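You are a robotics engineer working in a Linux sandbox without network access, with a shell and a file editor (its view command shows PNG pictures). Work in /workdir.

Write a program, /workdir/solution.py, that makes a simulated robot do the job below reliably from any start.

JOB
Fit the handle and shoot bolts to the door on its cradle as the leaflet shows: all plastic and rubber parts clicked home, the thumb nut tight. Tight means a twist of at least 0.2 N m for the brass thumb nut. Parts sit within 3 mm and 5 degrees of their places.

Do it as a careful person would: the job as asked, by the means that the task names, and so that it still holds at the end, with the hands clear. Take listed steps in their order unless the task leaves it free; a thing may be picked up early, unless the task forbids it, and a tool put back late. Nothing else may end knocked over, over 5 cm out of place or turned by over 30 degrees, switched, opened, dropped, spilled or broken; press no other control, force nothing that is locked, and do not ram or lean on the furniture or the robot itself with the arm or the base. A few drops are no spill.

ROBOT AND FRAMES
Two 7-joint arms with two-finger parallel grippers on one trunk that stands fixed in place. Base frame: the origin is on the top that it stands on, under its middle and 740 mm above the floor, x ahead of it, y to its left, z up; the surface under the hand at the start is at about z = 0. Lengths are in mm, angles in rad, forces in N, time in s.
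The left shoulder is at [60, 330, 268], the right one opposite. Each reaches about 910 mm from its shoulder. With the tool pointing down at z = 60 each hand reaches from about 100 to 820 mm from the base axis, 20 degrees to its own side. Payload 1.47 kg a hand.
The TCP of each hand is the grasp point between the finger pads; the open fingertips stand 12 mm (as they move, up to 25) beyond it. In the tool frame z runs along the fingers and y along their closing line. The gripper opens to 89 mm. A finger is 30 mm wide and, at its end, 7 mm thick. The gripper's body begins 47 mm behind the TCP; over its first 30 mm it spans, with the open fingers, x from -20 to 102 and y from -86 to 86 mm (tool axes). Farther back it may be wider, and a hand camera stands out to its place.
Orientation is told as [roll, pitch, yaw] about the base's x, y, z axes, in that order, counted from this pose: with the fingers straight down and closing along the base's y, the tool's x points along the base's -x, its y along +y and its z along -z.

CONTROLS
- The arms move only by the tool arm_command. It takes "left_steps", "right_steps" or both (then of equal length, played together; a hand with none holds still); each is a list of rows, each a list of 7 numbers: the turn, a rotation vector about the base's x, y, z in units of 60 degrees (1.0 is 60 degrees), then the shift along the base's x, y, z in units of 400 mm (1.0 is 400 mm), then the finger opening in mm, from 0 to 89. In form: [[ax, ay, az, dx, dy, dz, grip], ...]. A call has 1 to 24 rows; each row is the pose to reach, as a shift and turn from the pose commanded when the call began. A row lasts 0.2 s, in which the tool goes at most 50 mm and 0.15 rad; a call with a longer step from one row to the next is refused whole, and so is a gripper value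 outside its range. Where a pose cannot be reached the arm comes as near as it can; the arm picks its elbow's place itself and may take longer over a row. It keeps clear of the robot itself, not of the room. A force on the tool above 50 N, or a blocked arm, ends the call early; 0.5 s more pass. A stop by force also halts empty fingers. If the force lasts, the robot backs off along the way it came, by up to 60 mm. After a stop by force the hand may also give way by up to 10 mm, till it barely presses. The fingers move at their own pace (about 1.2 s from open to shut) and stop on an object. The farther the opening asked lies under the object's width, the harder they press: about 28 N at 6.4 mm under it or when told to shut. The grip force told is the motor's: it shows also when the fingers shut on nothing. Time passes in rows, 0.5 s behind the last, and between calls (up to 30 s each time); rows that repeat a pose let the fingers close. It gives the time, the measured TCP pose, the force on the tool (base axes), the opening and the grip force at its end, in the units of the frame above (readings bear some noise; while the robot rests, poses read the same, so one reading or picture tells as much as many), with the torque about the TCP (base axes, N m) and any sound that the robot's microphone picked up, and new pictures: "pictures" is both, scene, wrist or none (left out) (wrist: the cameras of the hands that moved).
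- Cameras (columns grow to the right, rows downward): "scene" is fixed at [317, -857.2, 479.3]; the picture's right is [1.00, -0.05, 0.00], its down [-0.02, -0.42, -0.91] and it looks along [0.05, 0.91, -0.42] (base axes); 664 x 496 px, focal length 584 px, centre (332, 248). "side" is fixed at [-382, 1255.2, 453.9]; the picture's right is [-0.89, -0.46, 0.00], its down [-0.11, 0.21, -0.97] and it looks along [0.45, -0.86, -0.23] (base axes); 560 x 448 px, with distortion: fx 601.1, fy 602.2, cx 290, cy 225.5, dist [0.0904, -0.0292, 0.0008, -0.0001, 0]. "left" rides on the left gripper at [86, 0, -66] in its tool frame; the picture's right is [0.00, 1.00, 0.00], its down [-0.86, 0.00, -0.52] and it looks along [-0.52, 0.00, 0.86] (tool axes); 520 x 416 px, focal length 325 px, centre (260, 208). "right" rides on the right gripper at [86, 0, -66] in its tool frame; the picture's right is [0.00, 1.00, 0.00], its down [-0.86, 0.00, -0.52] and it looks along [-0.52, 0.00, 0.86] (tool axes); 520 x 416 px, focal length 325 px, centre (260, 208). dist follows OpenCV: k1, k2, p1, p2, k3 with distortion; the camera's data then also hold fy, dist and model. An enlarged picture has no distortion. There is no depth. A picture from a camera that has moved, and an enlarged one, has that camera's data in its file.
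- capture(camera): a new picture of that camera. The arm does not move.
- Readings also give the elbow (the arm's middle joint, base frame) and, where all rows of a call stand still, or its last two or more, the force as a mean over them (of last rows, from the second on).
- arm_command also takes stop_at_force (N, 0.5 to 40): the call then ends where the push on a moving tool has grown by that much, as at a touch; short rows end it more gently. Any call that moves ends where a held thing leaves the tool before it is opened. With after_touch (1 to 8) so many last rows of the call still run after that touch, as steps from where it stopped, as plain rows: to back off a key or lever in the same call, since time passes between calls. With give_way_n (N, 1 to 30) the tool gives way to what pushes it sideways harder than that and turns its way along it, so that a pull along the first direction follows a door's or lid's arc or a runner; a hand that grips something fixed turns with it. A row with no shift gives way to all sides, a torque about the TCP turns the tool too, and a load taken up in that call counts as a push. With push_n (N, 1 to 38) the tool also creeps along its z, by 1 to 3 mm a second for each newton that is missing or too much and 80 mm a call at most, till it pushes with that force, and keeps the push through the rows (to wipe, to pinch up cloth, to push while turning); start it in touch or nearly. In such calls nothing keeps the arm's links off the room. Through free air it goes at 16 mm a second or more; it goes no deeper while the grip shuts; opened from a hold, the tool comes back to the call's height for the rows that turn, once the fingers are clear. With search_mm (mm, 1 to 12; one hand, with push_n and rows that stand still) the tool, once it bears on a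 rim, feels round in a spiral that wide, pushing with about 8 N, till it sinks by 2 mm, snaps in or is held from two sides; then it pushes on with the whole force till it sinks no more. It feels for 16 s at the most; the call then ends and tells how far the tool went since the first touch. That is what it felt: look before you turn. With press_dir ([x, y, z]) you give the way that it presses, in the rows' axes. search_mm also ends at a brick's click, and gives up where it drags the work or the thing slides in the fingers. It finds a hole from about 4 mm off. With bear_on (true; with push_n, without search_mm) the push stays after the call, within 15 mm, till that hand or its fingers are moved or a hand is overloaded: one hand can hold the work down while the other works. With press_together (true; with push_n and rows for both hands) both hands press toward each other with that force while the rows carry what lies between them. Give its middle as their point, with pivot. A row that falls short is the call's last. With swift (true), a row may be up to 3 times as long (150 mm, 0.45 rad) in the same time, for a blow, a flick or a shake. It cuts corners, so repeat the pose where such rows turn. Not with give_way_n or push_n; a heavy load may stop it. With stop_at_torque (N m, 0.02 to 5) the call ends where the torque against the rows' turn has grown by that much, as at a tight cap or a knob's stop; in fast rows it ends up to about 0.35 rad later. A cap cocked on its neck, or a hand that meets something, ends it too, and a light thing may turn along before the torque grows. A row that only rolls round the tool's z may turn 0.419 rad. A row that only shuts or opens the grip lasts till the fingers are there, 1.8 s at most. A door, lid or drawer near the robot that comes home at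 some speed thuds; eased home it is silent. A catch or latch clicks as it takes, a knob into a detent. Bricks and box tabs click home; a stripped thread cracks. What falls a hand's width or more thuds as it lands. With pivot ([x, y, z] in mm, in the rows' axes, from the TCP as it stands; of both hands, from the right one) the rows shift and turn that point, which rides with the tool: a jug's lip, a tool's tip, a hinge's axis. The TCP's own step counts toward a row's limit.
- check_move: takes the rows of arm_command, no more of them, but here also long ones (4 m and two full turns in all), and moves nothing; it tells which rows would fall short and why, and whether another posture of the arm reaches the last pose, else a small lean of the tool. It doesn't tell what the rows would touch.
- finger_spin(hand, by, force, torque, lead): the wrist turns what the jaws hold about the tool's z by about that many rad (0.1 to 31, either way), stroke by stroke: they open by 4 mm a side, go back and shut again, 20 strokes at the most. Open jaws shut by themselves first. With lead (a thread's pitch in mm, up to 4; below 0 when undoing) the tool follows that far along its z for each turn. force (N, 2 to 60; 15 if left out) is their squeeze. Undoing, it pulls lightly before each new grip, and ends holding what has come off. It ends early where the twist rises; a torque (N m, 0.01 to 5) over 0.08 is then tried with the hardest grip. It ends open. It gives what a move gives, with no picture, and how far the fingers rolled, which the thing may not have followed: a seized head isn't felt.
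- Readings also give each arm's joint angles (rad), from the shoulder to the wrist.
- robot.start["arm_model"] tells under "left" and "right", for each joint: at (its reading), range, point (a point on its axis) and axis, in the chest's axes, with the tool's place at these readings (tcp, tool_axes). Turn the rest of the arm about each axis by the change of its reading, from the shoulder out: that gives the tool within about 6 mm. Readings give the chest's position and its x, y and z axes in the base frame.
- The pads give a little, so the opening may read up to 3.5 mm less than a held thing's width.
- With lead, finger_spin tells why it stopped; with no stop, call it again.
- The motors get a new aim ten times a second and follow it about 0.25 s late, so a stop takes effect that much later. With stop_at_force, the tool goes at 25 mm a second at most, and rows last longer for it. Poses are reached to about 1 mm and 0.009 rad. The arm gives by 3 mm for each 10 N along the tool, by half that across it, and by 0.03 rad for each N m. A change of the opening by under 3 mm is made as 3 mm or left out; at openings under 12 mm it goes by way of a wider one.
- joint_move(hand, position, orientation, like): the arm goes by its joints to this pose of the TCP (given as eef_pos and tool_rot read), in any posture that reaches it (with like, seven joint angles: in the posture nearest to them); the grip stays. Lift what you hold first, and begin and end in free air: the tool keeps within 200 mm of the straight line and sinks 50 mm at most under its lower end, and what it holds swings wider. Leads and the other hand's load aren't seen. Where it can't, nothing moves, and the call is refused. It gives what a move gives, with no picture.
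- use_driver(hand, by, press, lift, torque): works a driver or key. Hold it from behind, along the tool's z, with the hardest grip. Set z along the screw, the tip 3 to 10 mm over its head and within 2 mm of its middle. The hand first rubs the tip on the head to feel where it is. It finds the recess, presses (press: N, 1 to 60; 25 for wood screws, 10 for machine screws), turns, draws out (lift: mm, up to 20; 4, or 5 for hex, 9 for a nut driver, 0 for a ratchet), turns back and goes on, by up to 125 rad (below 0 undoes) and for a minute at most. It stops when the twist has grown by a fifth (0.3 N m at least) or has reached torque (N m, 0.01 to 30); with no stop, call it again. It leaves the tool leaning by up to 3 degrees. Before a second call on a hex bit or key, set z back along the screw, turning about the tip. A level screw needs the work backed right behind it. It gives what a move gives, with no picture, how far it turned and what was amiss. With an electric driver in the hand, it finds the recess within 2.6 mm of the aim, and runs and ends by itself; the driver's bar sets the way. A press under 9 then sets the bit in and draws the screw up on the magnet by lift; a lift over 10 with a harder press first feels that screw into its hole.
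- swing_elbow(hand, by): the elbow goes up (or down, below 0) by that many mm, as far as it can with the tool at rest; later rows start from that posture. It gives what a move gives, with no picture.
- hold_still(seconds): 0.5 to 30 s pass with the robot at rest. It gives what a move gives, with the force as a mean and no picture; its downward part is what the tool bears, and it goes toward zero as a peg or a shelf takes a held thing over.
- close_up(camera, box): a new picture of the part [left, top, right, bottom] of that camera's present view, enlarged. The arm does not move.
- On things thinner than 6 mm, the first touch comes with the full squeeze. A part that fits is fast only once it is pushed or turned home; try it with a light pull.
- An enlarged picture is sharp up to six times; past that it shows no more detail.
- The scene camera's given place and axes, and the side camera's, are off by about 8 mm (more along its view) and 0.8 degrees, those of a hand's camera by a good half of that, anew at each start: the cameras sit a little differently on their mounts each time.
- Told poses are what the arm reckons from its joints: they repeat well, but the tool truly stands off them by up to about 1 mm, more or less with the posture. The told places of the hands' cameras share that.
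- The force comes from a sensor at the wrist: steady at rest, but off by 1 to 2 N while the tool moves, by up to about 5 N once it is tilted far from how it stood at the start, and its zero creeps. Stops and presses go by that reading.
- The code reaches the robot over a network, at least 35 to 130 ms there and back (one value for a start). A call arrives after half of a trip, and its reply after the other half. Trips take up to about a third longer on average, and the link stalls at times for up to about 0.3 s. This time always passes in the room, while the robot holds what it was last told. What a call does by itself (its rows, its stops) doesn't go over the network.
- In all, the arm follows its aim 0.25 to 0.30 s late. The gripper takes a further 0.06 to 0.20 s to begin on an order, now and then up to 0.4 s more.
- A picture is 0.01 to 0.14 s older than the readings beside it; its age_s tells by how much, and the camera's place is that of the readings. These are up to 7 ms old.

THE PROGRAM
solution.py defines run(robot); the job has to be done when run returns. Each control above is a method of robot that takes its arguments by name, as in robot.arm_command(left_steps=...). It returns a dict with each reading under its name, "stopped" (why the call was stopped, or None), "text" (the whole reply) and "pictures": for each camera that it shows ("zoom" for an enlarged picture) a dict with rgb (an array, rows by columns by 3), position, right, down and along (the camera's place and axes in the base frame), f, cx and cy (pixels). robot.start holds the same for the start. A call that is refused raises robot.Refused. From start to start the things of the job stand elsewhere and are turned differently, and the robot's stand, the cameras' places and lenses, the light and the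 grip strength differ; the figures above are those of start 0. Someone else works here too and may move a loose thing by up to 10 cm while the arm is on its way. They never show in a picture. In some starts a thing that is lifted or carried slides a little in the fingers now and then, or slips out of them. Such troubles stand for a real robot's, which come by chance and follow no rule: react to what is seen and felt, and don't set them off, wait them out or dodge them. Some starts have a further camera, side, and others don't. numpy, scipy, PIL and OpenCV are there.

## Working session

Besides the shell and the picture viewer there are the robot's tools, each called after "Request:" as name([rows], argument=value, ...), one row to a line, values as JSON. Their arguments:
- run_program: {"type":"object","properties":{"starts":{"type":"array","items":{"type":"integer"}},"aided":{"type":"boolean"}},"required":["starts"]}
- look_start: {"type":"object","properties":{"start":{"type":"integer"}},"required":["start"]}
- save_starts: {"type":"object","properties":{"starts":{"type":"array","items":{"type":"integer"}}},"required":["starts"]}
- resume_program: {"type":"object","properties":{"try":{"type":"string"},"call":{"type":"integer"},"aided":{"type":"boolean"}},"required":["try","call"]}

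Start 0 reads:
time: 0.0
left_eef_pos: [423.7, 186.8, 266.8]
left_tool_rot: [0.0, -0.002, 0.0]
left_force: [0.0, 0.0, 0.0]
left_wrist_torque: [0.0, 0.0, 0.0]
left_finger_gap: 88.8
left_gripper_force: 0.1
left_joint angles: [1.304, -0.435, -0.798, 2.213, -0.323, 1.257, -2.484]
left_elbow: [72.1, 427.0, 549.0]
right_eef_pos: [381.2, -90.9, 298.9]
right_tool_rot: [0.002, 0.0, 0.0]
right_force: [0.0, 0.0, 0.0]
right_wrist_torque: [0.0, 0.0, 0.0]
right_finger_gap: 88.8
right_gripper_force: 0.1
right_joint angles: [0.77, -0.269, -0.115, 2.114, -0.031, 1.293, -2.473]
right_elbow: [43.9, -353.1, 564.0]
chest position: [0.1, -0.1, 267.9]
chest axes: [[1.0, 0.0, 0.0], [0.0, 1.0, 0.0], [0.0, 0.0, 1.0]]
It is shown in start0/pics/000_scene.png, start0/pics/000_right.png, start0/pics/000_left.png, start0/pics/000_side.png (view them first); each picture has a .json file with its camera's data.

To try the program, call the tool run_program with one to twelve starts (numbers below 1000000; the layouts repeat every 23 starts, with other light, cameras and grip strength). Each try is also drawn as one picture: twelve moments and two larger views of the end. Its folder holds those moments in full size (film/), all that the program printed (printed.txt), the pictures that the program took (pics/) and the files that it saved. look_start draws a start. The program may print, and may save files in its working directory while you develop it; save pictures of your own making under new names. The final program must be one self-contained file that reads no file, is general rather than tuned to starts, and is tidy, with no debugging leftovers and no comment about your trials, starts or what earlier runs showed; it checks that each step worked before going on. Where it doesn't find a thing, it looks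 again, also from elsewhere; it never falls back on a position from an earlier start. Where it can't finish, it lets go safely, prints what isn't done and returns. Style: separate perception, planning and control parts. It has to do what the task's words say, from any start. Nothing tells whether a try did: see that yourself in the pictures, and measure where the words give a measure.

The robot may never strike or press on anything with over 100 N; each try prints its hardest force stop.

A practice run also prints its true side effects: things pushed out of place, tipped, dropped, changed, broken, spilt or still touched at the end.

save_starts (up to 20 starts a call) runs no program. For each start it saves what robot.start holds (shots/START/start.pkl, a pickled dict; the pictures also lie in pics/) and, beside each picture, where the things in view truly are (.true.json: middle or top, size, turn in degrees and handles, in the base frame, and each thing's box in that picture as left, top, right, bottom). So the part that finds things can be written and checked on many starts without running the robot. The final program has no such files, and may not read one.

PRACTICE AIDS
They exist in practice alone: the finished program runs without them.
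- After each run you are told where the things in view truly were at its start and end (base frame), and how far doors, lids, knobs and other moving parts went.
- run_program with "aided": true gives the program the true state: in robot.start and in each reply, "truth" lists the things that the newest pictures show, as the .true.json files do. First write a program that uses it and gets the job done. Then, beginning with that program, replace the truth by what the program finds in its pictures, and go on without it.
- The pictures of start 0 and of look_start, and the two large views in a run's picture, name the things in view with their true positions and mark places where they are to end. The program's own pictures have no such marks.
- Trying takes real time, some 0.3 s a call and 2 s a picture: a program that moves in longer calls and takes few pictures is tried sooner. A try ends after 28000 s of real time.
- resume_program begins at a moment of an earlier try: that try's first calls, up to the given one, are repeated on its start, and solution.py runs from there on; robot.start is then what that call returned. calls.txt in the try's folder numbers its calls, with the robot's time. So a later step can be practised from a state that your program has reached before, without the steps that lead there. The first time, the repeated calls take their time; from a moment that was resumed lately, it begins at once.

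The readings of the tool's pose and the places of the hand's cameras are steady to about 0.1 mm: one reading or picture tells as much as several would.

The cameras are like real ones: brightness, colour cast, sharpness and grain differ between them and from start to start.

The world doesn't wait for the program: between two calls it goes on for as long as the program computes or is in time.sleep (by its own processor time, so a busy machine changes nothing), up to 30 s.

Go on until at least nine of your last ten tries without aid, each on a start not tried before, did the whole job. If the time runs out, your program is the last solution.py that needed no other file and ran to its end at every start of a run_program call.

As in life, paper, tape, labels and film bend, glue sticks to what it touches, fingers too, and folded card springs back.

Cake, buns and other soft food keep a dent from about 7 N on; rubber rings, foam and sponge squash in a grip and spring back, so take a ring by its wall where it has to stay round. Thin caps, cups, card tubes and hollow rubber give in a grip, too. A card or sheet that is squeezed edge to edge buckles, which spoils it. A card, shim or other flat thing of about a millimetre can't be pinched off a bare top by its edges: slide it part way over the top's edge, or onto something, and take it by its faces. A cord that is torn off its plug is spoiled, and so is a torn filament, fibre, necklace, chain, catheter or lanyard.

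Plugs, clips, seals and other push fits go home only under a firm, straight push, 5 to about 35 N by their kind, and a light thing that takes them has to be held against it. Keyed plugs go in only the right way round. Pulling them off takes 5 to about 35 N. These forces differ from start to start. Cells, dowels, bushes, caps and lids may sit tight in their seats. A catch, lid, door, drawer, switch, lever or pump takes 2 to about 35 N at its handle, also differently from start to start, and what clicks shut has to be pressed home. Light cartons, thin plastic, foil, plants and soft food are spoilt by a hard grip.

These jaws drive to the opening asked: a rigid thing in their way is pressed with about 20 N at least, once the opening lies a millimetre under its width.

```bash
cd /workdir; ls -laR . | head -50; cat start0/pics/*.json; nproc; free -g; python3 -V
```

```text
.:
total 16
drwxr-xr-x  4 agent agent 4096 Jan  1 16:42 .
drwxr-xr-x 22 root  root  4096 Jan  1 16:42 ..
drwxr-xr-x  2 agent agent 4096 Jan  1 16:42 pics
drwxr-xr-x  3 agent agent 4096 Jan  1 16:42 start0

./pics:
total 8
drwxr-xr-x 2 agent agent 4096 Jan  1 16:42 .
drwxr-xr-x 4 agent agent 4096 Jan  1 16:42 ..

./start0:
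total 12
drwxr-xr-x 3 agent agent 4096 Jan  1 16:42 .
drwxr-xr-x 4 agent agent 4096 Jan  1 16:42 ..
drwxr-xr-x 2 agent agent 4096 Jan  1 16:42 pics

./start0/pics:
total 1408
drwxr-xr-x 2 agent agent   4096 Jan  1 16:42 .
drwxr-xr-x 3 agent agent   4096 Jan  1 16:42 ..
-rw-r--r-- 1 agent agent    191 Jan  1  1970 000_left.json
-rw-r--r-- 1 agent agent 263247 Jan  1  1970 000_left.png
-rw-r--r-- 1 agent agent    190 Jan  1  1970 000_right.json
-rw-r--r-- 1 agent agent 327387 Jan  1  1970 000_right.png
-rw-r--r-- 1 agent agent    196 Jan  1  1970 000_scene.json
-rw-r--r-- 1 agent agent 495484 Jan  1  1970 000_scene.png
-rw-r--r-- 1 agent agent    276 Jan  1  1970 000_side.json
-rw-r--r-- 1 agent agent 326351 Jan  1  1970 000_side.png
{"position": [337.3, 185.8, 332.2], "right": [-0.0, 1.0, -0.0002], "down": [0.8552, 0.0001, 0.5183], "along": [0.5183, -0.0001, -0.8552], "f": 325.2, "cx": 260.0, "cy": 208.0, "age_s": 0.111}{"position": [294.1, -90.8, 365.7], "right": [-0.0, 1.0, 0.0015], "down": [0.8558, -0.0007, 0.5174], "along": [0.5174, 0.0013, -0.8558], "f": 325.2, "cx": 260.0, "cy": 208.0, "age_s": 0.089}{"position": [317.0, -857.2, 479.3], "right": [0.9986, -0.0532, 0.0], "down": [-0.0222, -0.4169, -0.9087], "along": [0.0483, 0.9074, -0.4175], "f": 584.5, "cx": 332.0, "cy": 248.0, "age_s": 0.103}{"position": [-382.0, 1255.2, 453.9], "right": [-0.888, -0.4599, 0.0], "down": [-0.1075, 0.2076, -0.9723], "along": [0.4471, -0.8634, -0.2338], "f": 601.1, "cx": 290.0, "cy": 225.5, "fy": 602.2, "dist": [0.0904, -0.0292, 0.0008, -0.0001, 0], "model": "radial", "age_s": 0.097}2
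               total        used        free      shared  buff/cache   available
Mem:               3           0           3           0           0           3
Swap:              0           0           0
Python 3.13.15
```

View /workdir/start0/pics/000_scene.png

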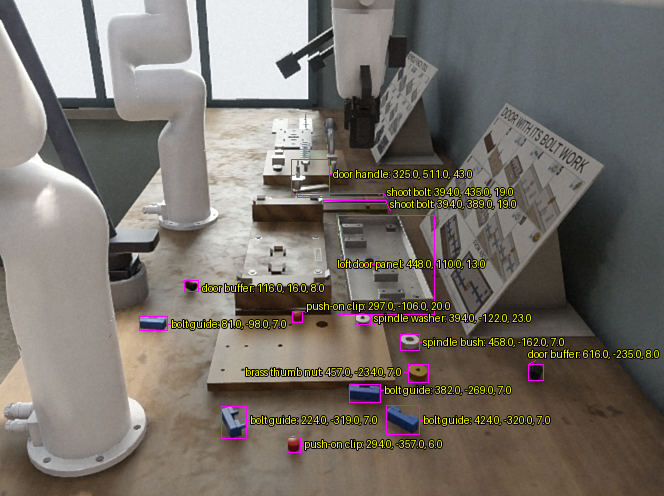

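View /workdir/start0/pics/000_right.png

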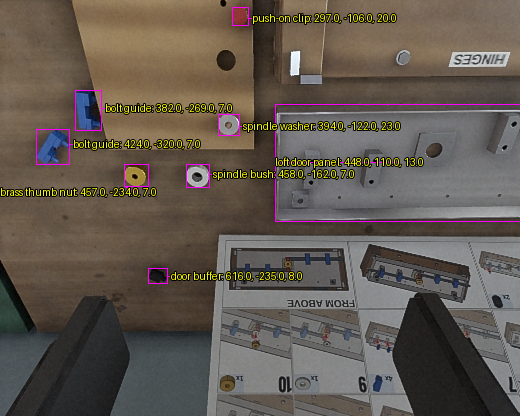

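View /workdir/start0/pics/000_left.png

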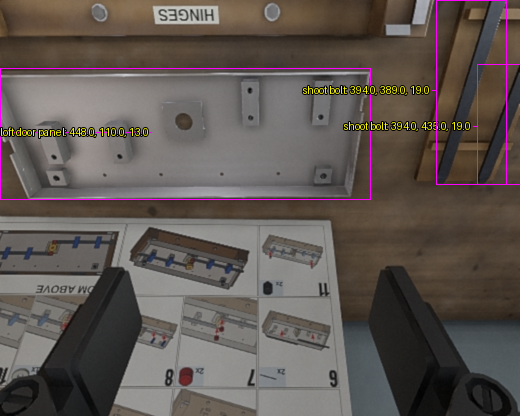

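View /workdir/start0/pics/000_side.png

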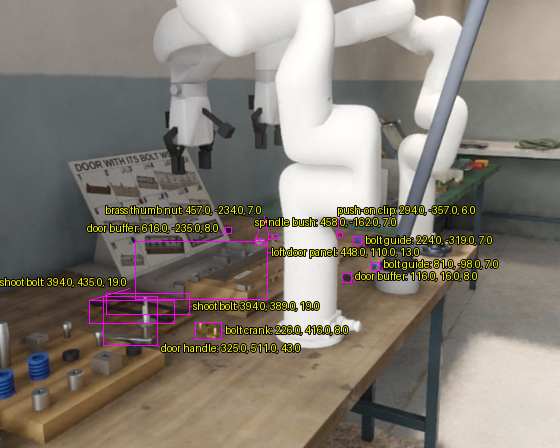

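Request:
save_starts(starts=[0,1,2,3,4,5,6,7,8,9,10,11,12,13,14,15,16,17,18,19])

```text
shots/0: start.pkl, pics/000_scene.true.json, pics/000_right.true.json, pics/000_left.true.json, pics/000_side.true.json
shots/1: start.pkl, pics/000_scene.true.json, pics/000_right.true.json, pics/000_left.true.json, pics/000_side.true.json
shots/2: start.pkl, pics/000_scene.true.json, pics/000_right.true.json, pics/000_left.true.json, pics/000_side.true.json
shots/3: start.pkl, pics/000_scene.true.json, pics/000_right.true.json, pics/000_left.true.json, pics/000_side.true.json
shots/4: start.pkl, pics/000_scene.true.json, pics/000_right.true.json, pics/000_left.true.json, pics/000_side.true.json
shots/5: start.pkl, pics/000_scene.true.json, pics/000_right.true.json, pics/000_left.true.json, pics/000_side.true.json
shots/6: start.pkl, pics/000_scene.true.json, pics/000_right.true.json, pics/000_left.true.json, pics/000_side.true.json
shots/7: start.pkl, pics/000_scene.true.json, pics/000_right.true.json, pics/000_left.true.json, pics/000_side.true.json
shots/8: start.pkl, pics/000_scene.true.json, pics/000_right.true.json, pics/000_left.true.json, pics/000_side.true.json
shots/9: start.pkl, pics/000_scene.true.json, pics/000_right.true.json, pics/000_left.true.json, pics/000_side.true.json
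shots/10: start.pkl, pics/000_scene.true.json, pics/000_right.true.json, pics/000_left.true.json, pics/000_side.true.json
shots/11: start.pkl, pics/000_scene.true.json, pics/000_right.true.json, pics/000_left.true.json, pics/000_side.true.json
shots/12: start.pkl, pics/000_scene.true.json, pics/000_right.true.json, pics/000_left.true.json, pics/000_side.true.json
shots/13: start.pkl, pics/000_scene.true.json, pics/000_right.true.json, pics/000_left.true.json, pics/000_side.true.json
shots/14: start.pkl, pics/000_scene.true.json, pics/000_right.true.json, pics/000_left.true.json, pics/000_side.true.json
shots/15: start.pkl, pics/000_scene.true.json, pics/000_right.true.json, pics/000_left.true.json, pics/000_side.true.json
shots/16: start.pkl, pics/000_scene.true.json, pics/000_right.true.json, pics/000_left.true.json, pics/000_side.true.json
shots/17: start.pkl, pics/000_scene.true.json, pics/000_right.true.json, pics/000_left.true.json, pics/000_side.true.json
shots/18: start.pkl, pics/000_scene.true.json, pics/000_right.true.json, pics/000_left.true.json, pics/000_side.true.json
shots/19: start.pkl, pics/000_scene.true.json, pics/000_right.true.json, pics/000_left.true.json, pics/000_side.true.json
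```

Request:
look_start(start=1)

```text
time: 0.0
left_eef_pos: [462.2, -24.3, 346.1]
left_tool_rot: [0.002, 0.0, 0.0]
left_force: [0.0, 0.0, 0.0]
left_wrist_torque: [0.0, 0.0, 0.0]
left_finger_gap: 88.9
left_gripper_force: 0.1
left_joint angles: [0.597, 0.213, 0.147, 1.442, -0.031, 1.491, -2.398]
left_elbow: [149.1, 260.2, 543.0]
right_eef_pos: [186.4, -710.1, 300.0]
right_tool_rot: [0.0, 0.0, 0.0]
right_force: [0.0, 0.0, 0.0]
right_wrist_torque: [0.0, 0.0, 0.0]
right_finger_gap: 88.9
right_gripper_force: 0.1
right_joint angles: [-1.22, -0.265, -0.028, 2.11, -0.007, 1.297, 1.899]
right_elbow: [50.0, -306.1, 565.0]
chest position: [0.1, 0.1, 268.1]
chest axes: [[1.0, 0.0004, 0.0], [-0.0004, 1.0, 0.0], [0.0, 0.0, 1.0]]
pictures: runs/002_start1/pics/000_scene.png, runs/002_start1/pics/000_right.png, runs/002_start1/pics/000_left.png, runs/002_start1/pics/000_side.png
```

```bash
cd /workdir; ls shots/0/pics; cat shots/0/pics/000_scene.true.json; echo; cat shots/0/pics/000_side.true.json; python3 -c "
import pickle
d=pickle.load(open('shots/0/start.pkl','rb'))
for k,v in d.items():
    if k=='pictures':
        for c,p in v.items(): print(c,{a:(b if a!='rgb' else b.shape) for a,b in p.items()})
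    else: print(k,v)
"; pip list 2>/dev/null
```

```text
000_left.json
000_left.png
000_left.true.json
000_right.json
000_right.png
000_right.true.json
000_scene.json
000_scene.png
000_scene.true.json
000_side.json
000_side.png
000_side.true.json
{"time_s": 0.0, "things": [{"name": "door handle", "centre": [325.0, 511.0, 43.0], "size": [97.0, 34.0, 86.0], "yaw": 21.0, "tilt": 0, "foot_top_z": [0.0, 86.0], "box": [291, 159, 329, 195]}, {"name": "loft door panel", "centre": [448.0, 110.0, 13.0], "size": [360.0, 138.0, 26.0], "yaw": -90.0, "tilt": 0, "foot_top_z": [0.0, 26.0], "box": [337, 215, 434, 314]}, {"name": "bolt crank", "centre": [226.0, 416.0, 8.0], "size": [26.0, 54.0, 16.0], "yaw": -103.0, "tilt": 0, "foot_top_z": [0.0, 17.0]}, {"name": "shoot bolt", "centre": [394.0, 435.0, 19.0], "size": [203.0, 12.0, 4.0], "yaw": 0.0, "tilt": 0, "foot_top_z": [17.0, 21.0], "box": [297, 193, 383, 197]}, {"name": "shoot bolt", "centre": [394.0, 389.0, 19.0], "size": [203.0, 12.0, 4.0], "yaw": 0.0, "tilt": 0, "foot_top_z": [17.0, 21.0], "box": [323, 200, 386, 203]}, {"name": "spindle washer", "centre": [394.0, -122.0, 23.0], "size": [22.0, 22.0, 3.0], "yaw": -90.0, "tilt": 0, "foot_top_z": [21.0, 24.0], "box": [355, 314, 370, 324]}, {"name": "spindle bush", "centre": [458.0, -162.0, 7.0], "size": [26.0, 26.0, 13.0], "yaw": 166.0, "tilt": 0, "foot_top_z": [0.0, 13.0], "box": [400, 334, 419, 350]}, {"name": "push-on clip", "centre": [297.0, -106.0, 20.0], "size": [14.0, 14.0, 12.0], "yaw": 164.0, "tilt": 0, "foot_top_z": [14.0, 26.0], "box": [292, 311, 302, 322]}, {"name": "door buffer", "centre": [116.0, 16.0, 8.0], "size": [16.0, 16.0, 24.0], "yaw": 140.0, "tilt": 90, "foot_top_z": [0.0, 16.0], "box": [184, 280, 198, 291]}, {"name": "push-on clip", "centre": [294.0, -357.0, 6.0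], "size": [14.0, 14.0, 12.0], "yaw": -27.0, "tilt": 0, "foot_top_z": [0.0, 12.0], "box": [287, 437, 300, 452]}, {"name": "door buffer", "centre": [616.0, -235.0, 8.0], "size": [16.0, 16.0, 24.0], "yaw": 57.0, "tilt": 90, "foot_top_z": [0.0, 16.0], "box": [528, 364, 543, 380]}, {"name": "bolt guide", "centre": [224.0, -319.0, 7.0], "size": [14.0, 38.0, 20.0], "yaw": -156.0, "tilt": 90, "foot_top_z": [0.0, 14.0], "box": [221, 406, 246, 438]}, {"name": "bolt guide", "centre": [81.0, -98.0, 7.0], "size": [14.0, 38.0, 20.0], "yaw": -98.0, "tilt": 90, "foot_top_z": [0.0, 14.0], "box": [139, 316, 167, 330]}, {"name": "bolt guide", "centre": [424.0, -320.0, 7.0], "size": [14.0, 38.0, 20.0], "yaw": -133.0, "tilt": 90, "foot_top_z": [0.0, 14.0], "box": [386, 405, 419, 434]}, {"name": "bolt guide", "centre": [382.0, -269.0, 7.0], "size": [14.0, 38.0, 20.0], "yaw": -118.0, "tilt": 90, "foot_top_z": [0.0, 14.0], "box": [349, 384, 380, 402]}, {"name": "brass thumb nut", "centre": [457.0, -234.0, 7.0], "size": [25.0, 25.0, 13.0], "yaw": 94.0, "tilt": 0, "foot_top_z": [0.0, 13.0], "box": [408, 364, 428, 382]}]}
{"time_s": 0.0, "things": [{"name": "door handle", "centre": [325.0, 511.0, 43.0], "size": [97.0, 34.0, 86.0], "yaw": 21.0, "tilt": 0, "foot_top_z": [0.0, 86.0], "box": [103, 296, 157, 345]}, {"name": "loft door panel", "centre": [448.0, 110.0, 13.0], "size": [360.0, 138.0, 26.0], "yaw": -90.0, "tilt": 0, "foot_top_z": [0.0, 26.0], "box": [135, 241, 267, 299]}, {"name": "bolt crank", "centre": [226.0, 416.0, 8.0], "size": [26.0, 54.0, 16.0], "yaw": -103.0, "tilt": 0, "foot_top_z": [0.0, 17.0], "box": [195, 322, 221, 339]}, {"name": "shoot bolt", "centre": [394.0, 435.0, 19.0], "size": [203.0, 12.0, 4.0], "yaw": 0.0, "tilt": 0, "foot_top_z": [17.0, 21.0], "box": [89, 300, 174, 323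]}, {"name": "shoot bolt", "centre": [394.0, 389.0, 19.0], "size": [203.0, 12.0, 4.0], "yaw": 0.0, "tilt": 0, "foot_top_z": [17.0, 21.0], "box": [106, 293, 189, 314]}, {"name": "spindle washer", "centre": [394.0, -122.0, 23.0], "size": [22.0, 22.0, 3.0], "yaw": -90.0, "tilt": 0, "foot_top_z": [21.0, 24.0]}, {"name": "spindle bush", "centre": [458.0, -162.0, 7.0], "size": [26.0, 26.0, 13.0], "yaw": 166.0, "tilt": 0, "foot_top_z": [0.0, 13.0], "box": [255, 239, 264, 245]}, {"name": "push-on clip", "centre": [297.0, -106.0, 20.0], "size": [14.0, 14.0, 12.0], "yaw": 164.0, "tilt": 0, "foot_top_z": [14.0, 26.0]}, {"name": "door buffer", "centre": [116.0, 16.0, 8.0], "size": [16.0, 16.0, 24.0], "yaw": 140.0, "tilt": 90, "foot_top_z": [0.0, 16.0], "box": [342, 273, 351, 282]}, {"name": "push-on clip", "centre": [294.0, -357.0, 6.0], "size": [14.0, 14.0, 12.0], "yaw": -27.0, "tilt": 0, "foot_top_z": [0.0, 12.0], "box": [337, 232, 342, 237]}, {"name": "door buffer", "centre": [616.0, -235.0, 8.0], "size": [16.0, 16.0, 24.0], "yaw": 57.0, "tilt": 90, "foot_top_z": [0.0, 16.0], "box": [225, 227, 231, 233]}, {"name": "bolt guide", "centre": [224.0, -319.0, 7.0], "size": [14.0, 38.0, 20.0], "yaw": -156.0, "tilt": 90, "foot_top_z": [0.0, 14.0], "box": [353, 236, 361, 244]}, {"name": "bolt guide", "centre": [81.0, -98.0, 7.0], "size": [14.0, 38.0, 20.0], "yaw": -98.0, "tilt": 90, "foot_top_z": [0.0, 14.0], "box": [371, 262, 379, 270]}, {"name": "bolt guide", "centre": [424.0, -320.0, 7.0], "size": [14.0, 38.0, 20.0], "yaw": -133.0, "tilt": 90, "foot_top_z": [0.0, 14.0]}, {"name": "bolt guide", "centre": [382.0, -269.0, 7.0], "size": [14.0, 38.0, 20.0], "yaw": -118.0, "tilt": 90, "foot_top_z": [0.0, 14.0]}, {"name": "brass thumb nut", "centre": [457.0, -234.0, 7.0], "size": [25.0, 25.0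, 13.0], "yaw": 94.0, "tilt": 0, "foot_top_z": [0.0, 13.0], "box": [268, 234, 277, 239]}]}stopped None
text time: 0.0
left_eef_pos: [423.7, 186.8, 266.8]
left_tool_rot: [0.0, -0.002, 0.0]
left_force: [0.0, 0.0, 0.0]
left_wrist_torque: [0.0, 0.0, 0.0]
left_finger_gap: 88.8
left_gripper_force: 0.1
left_joint angles: [1.304, -0.435, -0.798, 2.213, -0.323, 1.257, -2.484]
left_elbow: [72.1, 427.0, 549.0]
right_eef_pos: [381.2, -90.9, 298.9]
right_tool_rot: [0.002, 0.0, 0.0]
right_force: [0.0, 0.0, 0.0]
right_wrist_torque: [0.0, 0.0, 0.0]
right_finger_gap: 88.8
right_gripper_force: 0.1
right_joint angles: [0.77, -0.269, -0.115, 2.114, -0.031, 1.293, -2.473]
right_elbow: [43.9, -353.1, 564.0]
chest position: [0.1, -0.1, 267.9]
chest axes: [[1.0, 0.0, 0.0], [0.0, 1.0, 0.0], [0.0, 0.0, 1.0]]
time 0.0
left_eef_pos [423.7, 186.8, 266.8]
left_tool_rot [0.0, -0.002, 0.0]
left_force [0.0, 0.0, 0.0]
left_wrist_torque [0.0, 0.0, 0.0]
left_finger_gap 88.8
left_gripper_force 0.1
left_joint angles [1.304, -0.435, -0.798, 2.213, -0.323, 1.257, -2.484]
left_elbow [72.1, 427.0, 549.0]
right_eef_pos [381.2, -90.9, 298.9]
right_tool_rot [0.002, 0.0, 0.0]
right_force [0.0, 0.0, 0.0]
right_wrist_torque [0.0, 0.0, 0.0]
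right_finger_gap 88.8
right_gripper_force 0.1
right_joint angles [0.77, -0.269, -0.115, 2.114, -0.031, 1.293, -2.473]
right_elbow [43.9, -353.1, 564.0]
chest position [0.1, -0.1, 267.9]
chest axes [[1.0, 0.0, 0.0], [0.0, 1.0, 0.0], [0.0, 0.0, 1.0]]
scene {'position': array([ 317. , -857.2,  479.3]), 'right': array([ 0.9986, -0.0532,  0.    ]), 'down': array([-0.0222, -0.4169, -0.9087]), 'along': array([ 0.0483,  0.9074, -0.4175]), 'f': 584.5, 'cx': 332.0, 'cy': 248.0, 'age_s': 0.103, 'rgb': (496, 664, 3)}
right {'position': array([294.1, -90.8, 365.7]), 'right': array([-0.    ,  1.    ,  0.0015]), 'down': array([ 8.558e-01, -7.000e-04,  5.174e-01]), 'along': array([ 0.5174,  0.0013, -0.8558]), 'f': 325.2, 'cx': 260.0, 'cy': 208.0, 'age_s': 0.089, 'rgb': (416, 520, 3)}
left {'position': array([337.3, 185.8, 332.2]), 'right': array([-0.e+00,  1.e+00, -2.e-04]), 'down': array([8.552e-01, 1.000e-04, 5.183e-01]), 'along': array([ 5.183e-01, -1.000e-04, -8.552e-01]), 'f': 325.2, 'cx': 260.0, 'cy': 208.0, 'age_s': 0.111, 'rgb': (416, 520, 3)}
side {'position': array([-382. , 1255.2,  453.9]), 'right': array([-0.888 , -0.4599,  0.    ]), 'down': array([-0.1075,  0.2076, -0.9723]), 'along': array([ 0.4471, -0.8634, -0.2338]), 'f': 601.1, 'cx': 290.0, 'cy': 225.5, 'fy': 602.2, 'dist': array([ 0.0904, -0.0292,  0.0008, -0.0001,  0.    ]), 'model': 'radial', 'age_s': 0.097, 'rgb': (448, 560, 3)}
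arm_model {'left': {'at': [1.30428, -0.43494, -0.79779, 2.21395, -0.32358, 1.25611, -2.48378], 'range': [[-3.05433, 3.05433], [-2.02458, 2.05949], [-3.05433, 3.05433], [-0.05236, 3.15905], [-3.05433, 3.05433], [-1.65806, 3.10669], [-3.05433, 3.05433]], 'point': [[60.0, 330.0, 0.0], [60.0, 330.0, 0.0], [27.5, 449.1, 265.7], [72.5, 426.9, 281.2], [363.2, 233.2, 245.5], [363.2, 233.2, 245.5], [423.5, 186.7, 148.6]], 'axis': [[0.0, 0.0, -1.0], [0.9647, 0.2633, 0.0], [0.111, -0.4065, -0.9069], [0.5027, 0.8101, -0.3017], [-0.7526, 0.5818, 0.3084], [0.6119, 0.7909, 0.0009], [-0.0015, 0.0, 1.0]], 'slides': [False, False, False, False, False, False, False], 'tcp': [423.7, 186.7, -1.2], 'tool_axes': [[-1.0, 0.0006, -0.0015], [0.0006, 1.0, 0.0], [0.0015, 0.0, -1.0]]}, 'right': {'at': [0.76986, -0.26861, -0.11502, 2.11394, -0.03054, 1.29381, -2.47348], 'range': [[-3.05433, 3.05433], [-2.02458, 2.05949], [-3.05433, 3.05433], [-0.05236, 3.15905], [-3.05433, 3.05433], [-1.65806, 3.10669], [-3.05433, 3.05433]], 'point': [[60.0, -330.0, 0.0], [60.0, -330.0, 0.0], [4.2, -384.1, 282.5], [44.5, -353.4, 296.4], [321.3, -138.3, 277.5], [321.3, -138.3, 277.5], [381.1, -91.1, 180.6]], 'axis': [[0.0, 0.0, 1.0], [-0.6961, 0.718, 0.0], [-0.1905, -0.1847, 0.9641], [-0.612, 0.7903, 0.0305], [0.7556, 0.5957, -0.2726], [-0.6189, 0.7855, 0.001], [0.0001, 0.0014, -1.0]], 'slides': [False, False, False, False, False, False, False], 'tcp': [381.1, -90.9, 30.8], 'tool_axes': [[-1.0, 0.0008, -0.0001], [0.0008, 1.0, 0.0014], [0.0001, 0.0014, -1.0]]}}
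```

View /workdir/runs/002_start1/pics/000_scene.png

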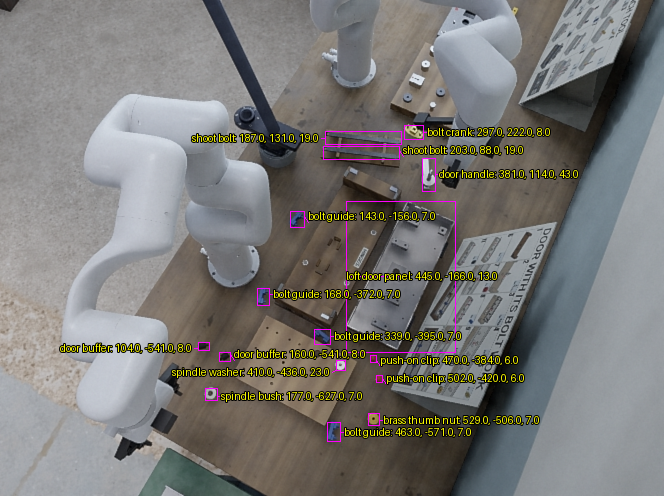

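```bash
cd /workdir; cat > solution.py <<'EOF'
import numpy as np
from PIL import Image
def run(robot):
    # move right hand to look at the leaflet
    r = robot.start
    rows=[]
    for i in range(1,9):
        f=i/8
        rows.append([0,-0.35*f,0,(60*f)/400,(110*f)/400,(20*f)/400,89])
    lrows=[[0,0,0,-10*i/400,25*i/400,0,89] for i in range(1,9)]
    r=robot.arm_command(right_steps=rows,left_steps=lrows,pictures="both")
    print(r['text'])
    for cam in ('right',):
        for y in (0,100,200,300):
            for x in (60,190,320):
                z=robot.close_up(camera=cam,box=[x,y,x+140,y+112])
                print(z['text'])
                p=z['pictures']['zoom']; print(p['rgb'].shape,{k:v for k,v in p.items() if k!='rgb'})
    robot.close_up(camera='scene',box=[410,90,620,350])
EOF
```

```text
(no output)
```

Request:
run_program(starts=[0])

```text
start 0: the program ran to its end; ended at 3 s after 14 calls; force stops 0; side effects: none; picture: runs/003_start0/film.png
truly, at the start (base frame, mm): door handle middle [325.0, 511.0, 43.0], turned 21.0 degrees; loft door panel middle [448.0, 110.0, 13.0], turned -90.0 degrees; bolt crank middle [226.0, 416.0, 8.0], turned -103.0 degrees; shoot bolt middle [394.0, 435.0, 19.0], turned 0.0 degrees; shoot bolt middle [394.0, 389.0, 19.0], turned 0.0 degrees; spindle washer middle [394.0, -122.0, 23.0], turned -90.0 degrees; spindle bush middle [458.0, -162.0, 7.0], turned 166.0 degrees; push-on clip middle [297.0, -106.0, 20.0], turned 164.0 degrees; door buffer middle [116.0, 16.0, 8.0], turned 140.0 degrees; push-on clip middle [294.0, -357.0, 6.0], turned -27.0 degrees; door buffer middle [616.0, -235.0, 8.0], turned 57.0 degrees; bolt guide middle [224.0, -319.0, 7.0], turned -156.0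 degrees; bolt guide middle [81.0, -98.0, 7.0], turned -98.0 degrees; bolt guide middle [424.0, -320.0, 7.0], turned -133.0 degrees; bolt guide middle [382.0, -269.0, 7.0], turned -118.0 degrees; brass thumb nut middle [457.0, -234.0, 7.0], turned 94.0 degrees
truly, at the end (base frame, mm): door handle middle [325.0, 511.0, 43.0], turned 21.0 degrees; loft door panel middle [448.0, 110.0, 13.0], turned -90.0 degrees; bolt crank middle [226.0, 416.0, 8.0], turned -103.0 degrees; shoot bolt middle [394.0, 435.0, 19.0], turned 0.0 degrees; shoot bolt middle [394.0, 389.0, 19.0], turned 0.0 degrees; spindle washer middle [394.0, -122.0, 23.0], turned -90.0 degrees; spindle bush middle [458.0, -162.0, 7.0], turned 166.0 degrees; push-on clip middle [297.0, -106.0, 20.0], turned 164.0 degrees; door buffer middle [116.0, 16.0, 8.0], turned 140.0 degrees; push-on clip middle [294.0, -357.0, 6.0], turned -27.0 degrees; door buffer middle [616.0, -235.0, 8.0], turned 57.0 degrees; bolt guide middle [224.0, -319.0, 7.0], turned -156.0 degrees; bolt guide middle [81.0, -98.0, 7.0], turned -98.0 degrees; bolt guide middle [424.0, -320.0, 7.0], turned -133.0 degrees; bolt guide middle [382.0, -269.0, 7.0], turned -118.0 degrees; brass thumb nut middle [457.0, -234.0, 7.0], turned 94.0 degrees
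.9, 'cy': 401.1, 'age_s': 0.11}
3.71 times; it has an f, cx and cy of its own
(416, 520, 3) {'position': array([335.8,  18.9, 349.8]), 'right': array([-3.e-04,  1.e+00, -0.e+00]), 'down': array([6.115e-01, 3.000e-04, 7.913e-01]), 'along': array([ 7.913e-01,  3.000e-04, -6.115e-01]), 'f': 1208.0, 'cx': 260.0, 'cy': 401.1, 'age_s': 0.103}
3.71 times; it has an f, cx and cy of its own
(416, 520, 3) {'position': array([335.9,  19. , 350. ]), 'right': array([-2.e-04,  1.e+00,  3.e-04]), 'down': array([ 6.114e-01, -1.000e-04,  7.914e-01]), 'along': array([ 7.914e-01,  4.000e-04, -6.114e-01]), 'f': 1208.0, 'cx': -222.9, 'cy': 401.1, 'age_s': 0.096}
3.71 times; it has an f, cx and cy of its own
(416, 520, 3) {'position': array([335.9,  19.1, 350.1]), 'right': array([-2.e-04,  1.e+00,  4.e-04]), 'down': array([ 6.113e-01, -2.000e-04,  7.914e-01]), 'along': array([ 7.914e-01,  4.000e-04, -6.113e-01]), 'f': 1208.0, 'cx': 742.9, 'cy': 29.7, 'age_s': 0.089}
3.71 times; it has an f, cx and cy of its own
(416, 520, 3) {'position': array([335.9,  19.1, 350. ]), 'right': array([-1.e-04,  1.e+00,  3.e-04]), 'down': array([ 6.114e-01, -2.000e-04,  7.913e-01]), 'along': array([ 7.913e-01,  4.000e-04, -6.114e-01]), 'f': 1208.0, 'cx': 260.0, 'cy': 29.7, 'age_s': 0.096}
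3.71 times; it has an f, cx and cy of its own
(416, 520, 3) {'position': array([335.9,  19.1, 350. ]), 'right': array([-2.e-04,  1.e+00,  3.e-04]), 'down': array([ 6.115e-01, -1.000e-04,  7.913e-01]), 'along': array([ 7.913e-01,  3.000e-04, -6.115e-01]), 'f': 1208.0, 'cx': -222.9, 'cy': 29.7, 'age_s': 0.089}
3.71 times; it has an f, cx and cy of its own
(416, 520, 3) {'position': array([335.9,  19.1, 350. ]), 'right': array([-1.e-04,  1.e+00,  2.e-04]), 'down': array([ 6.116e-01, -1.000e-04,  7.912e-01]), 'along': array([ 7.912e-01,  3.000e-04, -6.116e-01]), 'f': 1208.0, 'cx': 742.9, 'cy': -341.7, 'age_s': 0.115}
3.71 times; it has an f, cx and cy of its own
(416, 520, 3) {'position': array([335.9,  19.1, 350. ]), 'right': array([-1.e-04,  1.e+00,  2.e-04]), 'down': array([ 6.116e-01, -1.000e-04,  7.912e-01]), 'along': array([ 7.912e-01,  2.000e-04, -6.116e-01]), 'f': 1208.0, 'cx': 260.0, 'cy': -341.7, 'age_s': 0.099}
3.71 times; it has an f, cx and cy of its own
(416, 520, 3) {'position': array([336. ,  19.1, 349.9]), 'right': array([-1.e-04,  1.e+00,  2.e-04]), 'down': array([0.6117, 0.    , 0.7911]), 'along': array([ 7.911e-01,  2.000e-04, -6.117e-01]), 'f': 1208.0, 'cx': -222.9, 'cy': -341.7, 'age_s': 0.092}
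```

```bash
cd /workdir; ls -R runs/003_start0; cat runs/003_start0/calls.txt; head -30 runs/003_start0/printed.txt
```

```text
runs/003_start0:
calls.txt
film
film.png
pics
printed.txt
solution.py

runs/003_start0/film:
00_0s.png
01_0s.png
02_0s.png
03_2s.png
04_2s.png
05_2s.png
06_2s.png
07_2s.png
08_2s.png
09_3s.png
10_3s.png
11_3s.png

runs/003_start0/pics:
000_left.json
000_left.png
000_right.json
000_right.png
000_scene.json
000_scene.png
000_side.json
000_side.png
001_left.json
001_left.png
001_right.json
001_right.png
001_scene.json
001_scene.png
002_zoom.json
002_zoom.png
003_zoom.json
003_zoom.png
004_zoom.json
004_zoom.png
005_zoom.json
005_zoom.png
006_zoom.json
006_zoom.png
007_zoom.json
007_zoom.png
008_zoom.json
008_zoom.png
009_zoom.json
009_zoom.png
010_zoom.json
010_zoom.png
011_zoom.json
011_zoom.png
012_zoom.json
012_zoom.png
013_zoom.json
013_zoom.png
014_zoom.json
014_zoom.png
1 2.2 s arm_command
2 2.3 s close_up
3 2.4 s close_up
4 2.4 s close_up
5 2.5 s close_up
6 2.5 s close_up
7 2.6 s close_up
8 2.6 s close_up
9 2.7 s close_up
10 2.7 s close_up
11 2.8 s close_up
12 2.9 s close_up
13 2.9 s close_up
14 3.0 s close_up
time: 2.2
left_eef_pos: [343.0, 386.6, 266.3]
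left_tool_rot: [-0.002, -0.002, 0.0]
left_force: [-0.1, 0.0, 0.0]
left_wrist_torque: [0.0, -0.03, 0.0]
left_finger_gap: 88.8
left_gripper_force: 0.1
left_joint angles: [0.883, -1.002, -0.742, 2.459, -0.606, 1.541, -2.7]
left_elbow: [-55.9, 527.0, 459.1]
right_eef_pos: [441.1, 19.3, 318.5]
right_tool_rot: [-0.002, -0.368, 0.0]
right_force: [0.3, -0.2, -0.1]
right_wrist_torque: [0.02, 0.02, 0.01]
right_finger_gap: 88.8
right_gripper_force: 0.1
right_joint angles: [0.806, -0.07, 0.04, 1.95, -0.318, 1.035, -2.162]
right_elbow: [81.0, -306.1, 564.0]
left joints allow a turn about the tool's z of: [1.222, -6.283]
right joints allow a turn about the tool's z of: [5.236, -0.873]
chest position: [0.1, -0.1, 267.9]
chest axes: [[1.0, 0.0001, 0.0], [-0.0001, 1.0, 0.0], [0.0, 0.0, 1.0]]
3.71 times; it has an f, cx and cy of its own
(416, 520, 3) {'position': array([335.9,  19.1, 349.9]), 'right': array([-1.e-04,  1.e+00, -0.e+00]), 'down': array([6.114e-01, 1.000e-04, 7.914e-01]), 'along': array([ 7.914e-01,  1.000e-04, -6.114e-01]), 'f': 1208.0, 'cx': 742.9, 'cy': 772.6, 'age_s': 0.117}
3.71 times; it has an f, cx and cy of its own
(416, 520, 3) {'position': array([335.8,  19. , 349.8]), 'right': array([-3.e-04,  1.e+00, -0.e+00]), 'down': array([6.114e-01, 2.000e-04, 7.914e-01]), 'along': array([ 7.914e-01,  3.000e-04, -6.114e-01]), 'f': 1208.0, 'cx': 260.0, 'cy': 772.6, 'age_s': 0.11}
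3.71 times; it has an f, cx and cy of its own
(416, 520, 3) {'position': array([335.8,  19. , 349.8]), 'right': array([-4.e-04,  1.e+00, -1.e-04]), 'down': array([6.114e-01, 3.000e-04, 7.913e-01]), 'along': array([ 7.913e-01,  3.000e-04, -6.114e-01]), 'f': 1208.0, 'cx': -222.9, 'cy': 772.6, 'age_s': 0.116}
3.71 times; it has an f, cx and cy of its own
(416, 520, 3) {'position': array([335.8,  18.9, 349.7]), 'right': array([-4.e-04,  1.e+00, -1.e-04]), 'down': array([6.115e-01, 3.000e-04, 7.913e-01]), 'along': array([ 7.913e-01,  3.000e-04, -6.115e-01]), 'f': 1208.0, 'cx': 742.9, 'cy': 401.1, 'age_s': 0.11}
3.71 times; it has an f, cx and cy of its own
```

View /workdir/runs/003_start0/film.png

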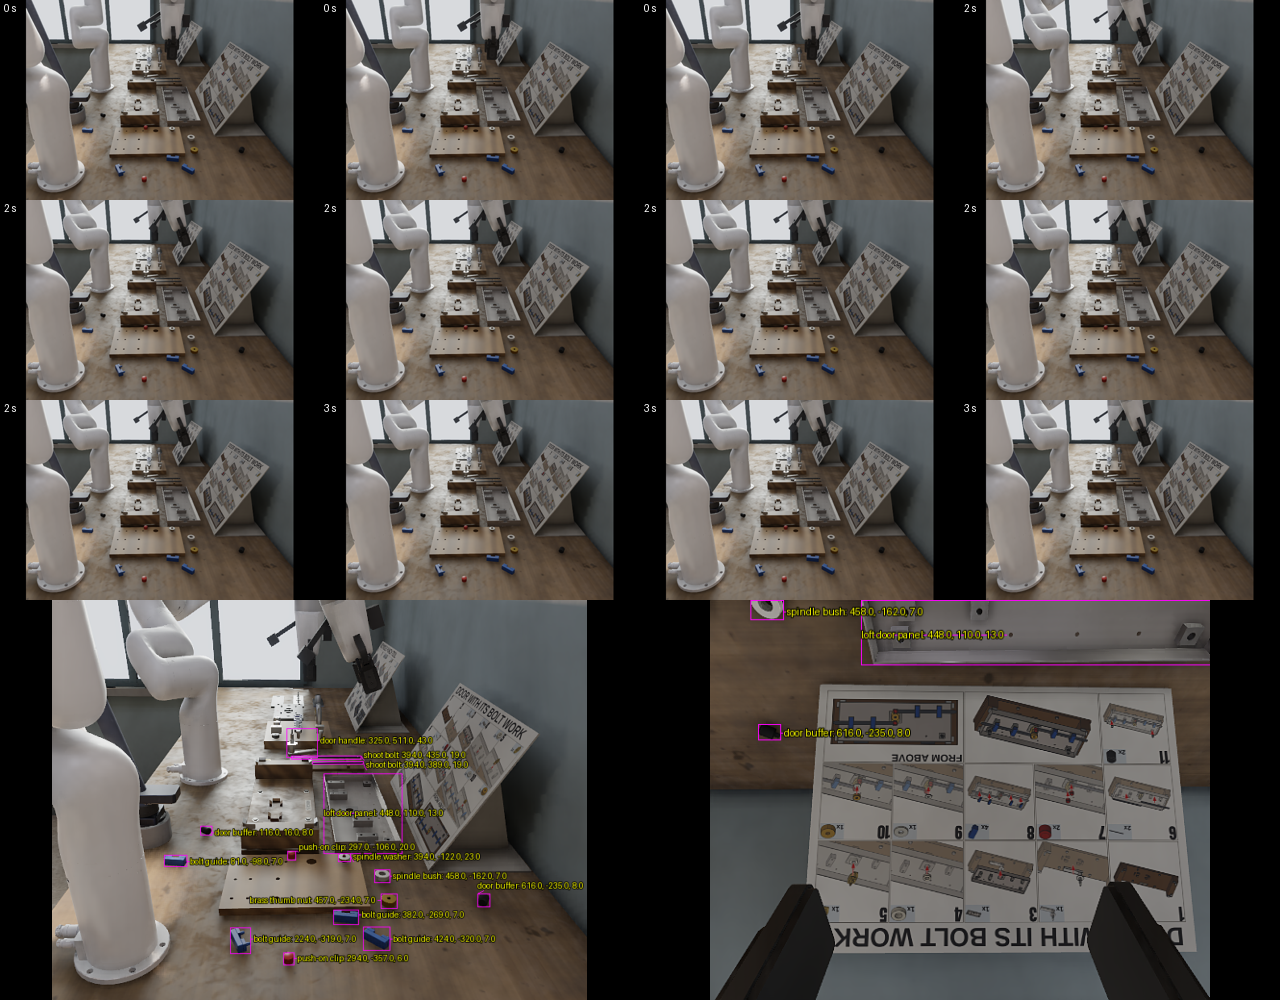

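```bash
cd /workdir; cat > solution.py <<'EOF'
import numpy as np
from PIL import Image
def mosaic(robot,cam,box,name,z=6):
    W,H=520,416
    w,h=W/z,H/z
    nx=int(np.ceil((box[2]-box[0])/w)); ny=int(np.ceil((box[3]-box[1])/h))
    out=np.zeros((ny*H,nx*W,3),np.uint8)
    for j in range(ny):
        for i in range(nx):
            r=robot.close_up(camera=cam,box=[box[0]+i*w,box[1]+j*h,box[0]+(i+1)*w,box[1]+(j+1)*h])
            p=r['pictures']['zoom']; print(p['rgb'].shape,p['f'],p['cx'],p['cy'])
            out[j*H:(j+1)*H,i*W:(i+1)*W]=np.array(Image.fromarray(p['rgb']).resize((W,H)))
    Image.fromarray(out[::-1,::-1]).save(name)
def run(robot):
    rows=[]
    for i in range(1,9):
        f=i/8
        rows.append([0,-0.55*f,0,(75*f)/400,(180*f)/400,(30*f)/400,89])
    lrows=[[0,0,0,-10*i/400,30*i/400,0,89] for i in range(1,9)]
    r=robot.arm_command(right_steps=rows,left_steps=lrows,pictures="both")
    print(r['text'])
    mosaic(robot,'right',[40,5,470,300],'leaf.png',z=5)
EOF
```

```text
(no output)
```

Request:
run_program(starts=[0])

```text
start 0: the program crashed; ended at 3 s after 6 calls; force stops 0; side effects: none; picture: runs/004_start0/film.png
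truly, at the start (base frame, mm): door handle middle [325.0, 511.0, 43.0], turned 21.0 degrees; loft door panel middle [448.0, 110.0, 13.0], turned -90.0 degrees; bolt crank middle [226.0, 416.0, 8.0], turned -103.0 degrees; shoot bolt middle [394.0, 435.0, 19.0], turned 0.0 degrees; shoot bolt middle [394.0, 389.0, 19.0], turned 0.0 degrees; spindle washer middle [394.0, -122.0, 23.0], turned -90.0 degrees; spindle bush middle [458.0, -162.0, 7.0], turned 166.0 degrees; push-on clip middle [297.0, -106.0, 20.0], turned 164.0 degrees; door buffer middle [116.0, 16.0, 8.0], turned 140.0 degrees; push-on clip middle [294.0, -357.0, 6.0], turned -27.0 degrees; door buffer middle [616.0, -235.0, 8.0], turned 57.0 degrees; bolt guide middle [224.0, -319.0, 7.0], turned -156.0 degrees; bolt guide middle [81.0, -98.0, 7.0], turned -98.0 degrees; bolt guide middle [424.0, -320.0, 7.0], turned -133.0 degrees; bolt guide middle [382.0, -269.0, 7.0], turned -118.0 degrees; brass thumb nut middle [457.0, -234.0, 7.0], turned 94.0 degrees
truly, at the end (base frame, mm): door handle middle [325.0, 511.0, 43.0], turned 21.0 degrees; loft door panel middle [448.0, 110.0, 13.0], turned -90.0 degrees; bolt crank middle [226.0, 416.0, 8.0], turned -103.0 degrees; shoot bolt middle [394.0, 435.0, 19.0], turned 0.0 degrees; shoot bolt middle [394.0, 389.0, 19.0], turned 0.0 degrees; spindle washer middle [394.0, -122.0, 23.0], turned -90.0 degrees; spindle bush middle [458.0, -162.0, 7.0], turned 166.0 degrees; push-on clip middle [297.0, -106.0, 20.0], turned 164.0 degrees; door buffer middle [116.0, 16.0, 8.0], turned 140.0 degrees; push-on clip middle [294.0, -357.0, 6.0], turned -27.0 degrees; door buffer middle [616.0, -235.0, 8.0], turned 57.0 degrees; bolt guide middle [224.0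, -319.0, 7.0], turned -156.0 degrees; bolt guide middle [81.0, -98.0, 7.0], turned -98.0 degrees; bolt guide middle [424.0, -320.0, 7.0], turned -133.0 degrees; bolt guide middle [382.0, -269.0, 7.0], turned -118.0 degrees; brass thumb nut middle [457.0, -234.0, 7.0], turned 94.0 degrees
time: 3.0
left_eef_pos: [343.8, 426.0, 266.3]
left_tool_rot: [0.0, -0.002, 0.0]
left_force: [0.1, -0.2, 0.0]
left_wrist_torque: [0.02, 0.01, 0.0]
left_finger_gap: 88.8
left_gripper_force: 0.1
left_joint angles: [0.836, -1.016, -0.792, 2.426, -0.651, 1.562, -2.793]
left_elbow: [-65.9, 525.0, 454.1]
right_eef_pos: [456.8, 87.9, 328.5]
right_tool_rot: [0.007, -0.574, -0.005]
right_force: [0.2, -0.2, 0.2]
right_wrist_torque: [0.03, 0.03, 0.01]
right_finger_gap: 88.8
right_gripper_force: 0.1
right_joint angles: [0.846, 0.066, 0.119, 1.827, -0.578, 0.974, -1.909]
right_elbow: [103.0, -272.1, 557.0]
left joints allow a turn about the tool's z of: [1.047, -6.283]
right joints allow a turn about the tool's z of: [4.887, -1.047]
chest position: [0.1, -0.1, 267.9]
chest axes: [[1.0, 0.0, 0.0], [0.0, 1.0, 0.0], [0.0, 0.0, 1.0]]
(416, 520, 3) 1626.2 1100.0 1015.0
(416, 520, 3) 1626.2 580.0 1015.0
(416, 520, 3) 1626.2 60.0 1015.0
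(416, 520, 3) 1626.2 -460.0 1015.0
Traceback (most recent call last):
  File "solution.py", line 22, in run
    mosaic(robot,'right',[40,5,470,300],'leaf.png',z=5)
    ~~~~~~^^^^^^^^^^^^^^^^^^^^^^^^^^^^^^^^^^^^^^^^^^^^^
  File "solution.py", line 10, in mosaic
    r=robot.close_up(camera=cam,box=[box[0]+i*w,box[1]+j*h,box[0]+(i+1)*w,box[1]+(j+1)*h])
Refused: 560.0 is not a number from 0 to 520
```

```bash
cd /workdir; sed -i 's/\[40,5,470,300\]/[0,0,520,332]/' solution.py
```

```text
(no output)
```

Request:
run_program(starts=[0])

```text
start 0: the program ran to its end; ended at 4 s after 21 calls; force stops 0; side effects: none; picture: runs/005_start0/film.png
truly, at the start (base frame, mm): door handle middle [325.0, 511.0, 43.0], turned 21.0 degrees; loft door panel middle [448.0, 110.0, 13.0], turned -90.0 degrees; bolt crank middle [226.0, 416.0, 8.0], turned -103.0 degrees; shoot bolt middle [394.0, 435.0, 19.0], turned 0.0 degrees; shoot bolt middle [394.0, 389.0, 19.0], turned 0.0 degrees; spindle washer middle [394.0, -122.0, 23.0], turned -90.0 degrees; spindle bush middle [458.0, -162.0, 7.0], turned 166.0 degrees; push-on clip middle [297.0, -106.0, 20.0], turned 164.0 degrees; door buffer middle [116.0, 16.0, 8.0], turned 140.0 degrees; push-on clip middle [294.0, -357.0, 6.0], turned -27.0 degrees; door buffer middle [616.0, -235.0, 8.0], turned 57.0 degrees; bolt guide middle [224.0, -319.0, 7.0], turned -156.0 degrees; bolt guide middle [81.0, -98.0, 7.0], turned -98.0 degrees; bolt guide middle [424.0, -320.0, 7.0], turned -133.0 degrees; bolt guide middle [382.0, -269.0, 7.0], turned -118.0 degrees; brass thumb nut middle [457.0, -234.0, 7.0], turned 94.0 degrees
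truly, at the end (base frame, mm): door handle middle [325.0, 511.0, 43.0], turned 21.0 degrees; loft door panel middle [448.0, 110.0, 13.0], turned -90.0 degrees; bolt crank middle [226.0, 416.0, 8.0], turned -103.0 degrees; shoot bolt middle [394.0, 435.0, 19.0], turned 0.0 degrees; shoot bolt middle [394.0, 389.0, 19.0], turned 0.0 degrees; spindle washer middle [394.0, -122.0, 23.0], turned -90.0 degrees; spindle bush middle [458.0, -162.0, 7.0], turned 166.0 degrees; push-on clip middle [297.0, -106.0, 20.0], turned 164.0 degrees; door buffer middle [116.0, 16.0, 8.0], turned 140.0 degrees; push-on clip middle [294.0, -357.0, 6.0], turned -27.0 degrees; door buffer middle [616.0, -235.0, 8.0], turned 57.0 degrees; bolt guide middle [224.0, -319.0, 7.0], turned -156.0 degrees; bolt guide middle [81.0, -98.0, 7.0], turned -98.0 degrees; bolt guide middle [424.0, -320.0, 7.0], turned -133.0 degrees; bolt guide middle [382.0, -269.0, 7.0], turned -118.0 degrees; brass thumb nut middle [457.0, -234.0, 7.0], turned 94.0 degrees
time: 3.0
left_eef_pos: [343.8, 426.0, 266.3]
left_tool_rot: [0.0, -0.002, 0.0]
left_force: [0.1, -0.2, 0.0]
left_wrist_torque: [0.02, 0.01, 0.0]
left_finger_gap: 88.8
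left_gripper_force: 0.1
left_joint angles: [0.836, -1.016, -0.792, 2.426, -0.651, 1.562, -2.793]
left_elbow: [-65.9, 525.0, 454.1]
right_eef_pos: [456.8, 87.9, 328.5]
right_tool_rot: [0.007, -0.574, -0.005]
right_force: [0.2, -0.2, 0.2]
right_wrist_torque: [0.03, 0.03, 0.01]
right_finger_gap: 88.8
right_gripper_force: 0.1
right_joint angles: [0.846, 0.066, 0.119, 1.827, -0.578, 0.974, -1.909]
right_elbow: [103.0, -272.1, 557.0]
left joints allow a turn about the tool's z of: [1.047, -6.283]
right joints allow a turn about the tool's z of: [4.887, -1.047]
chest position: [0.1, -0.1, 267.9]
chest axes: [[1.0, 0.0, 0.0], [0.0, 1.0, 0.0], [0.0, 0.0, 1.0]]
(416, 520, 3) 1626.2 1300.0 1040.0
(416, 520, 3) 1626.2 780.0 1040.0
(416, 520, 3) 1626.2 260.0 1040.0
(416, 520, 3) 1626.2 -260.0 1040.0
(416, 520, 3) 1626.2 -780.0 1040.0
(416, 520, 3) 1626.2 1300.0 624.0
(416, 520, 3) 1626.2 780.0 624.0
(416, 520, 3) 1626.2 260.0 624.0
(416, 520, 3) 1626.2 -260.0 624.0
(416, 520, 3) 1626.2 -780.0 624.0
(416, 520, 3) 1626.2 1300.0 208.0
(416, 520, 3) 1626.2 780.0 208.0
(416, 520, 3) 1626.2 260.0 208.0
(416, 520, 3) 1626.2 -260.0 208.0
(416, 520, 3) 1626.2 -780.0 208.0
(416, 520, 3) 1626.2 1300.0 -208.0
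(416, 520, 3) 1626.2 780.0 -208.0
(416, 520, 3) 1626.2 260.0 -208.0
(416, 520, 3) 1626.2 -260.0 -208.0
(416, 520, 3) 1626.2 -780.0 -208.0
```

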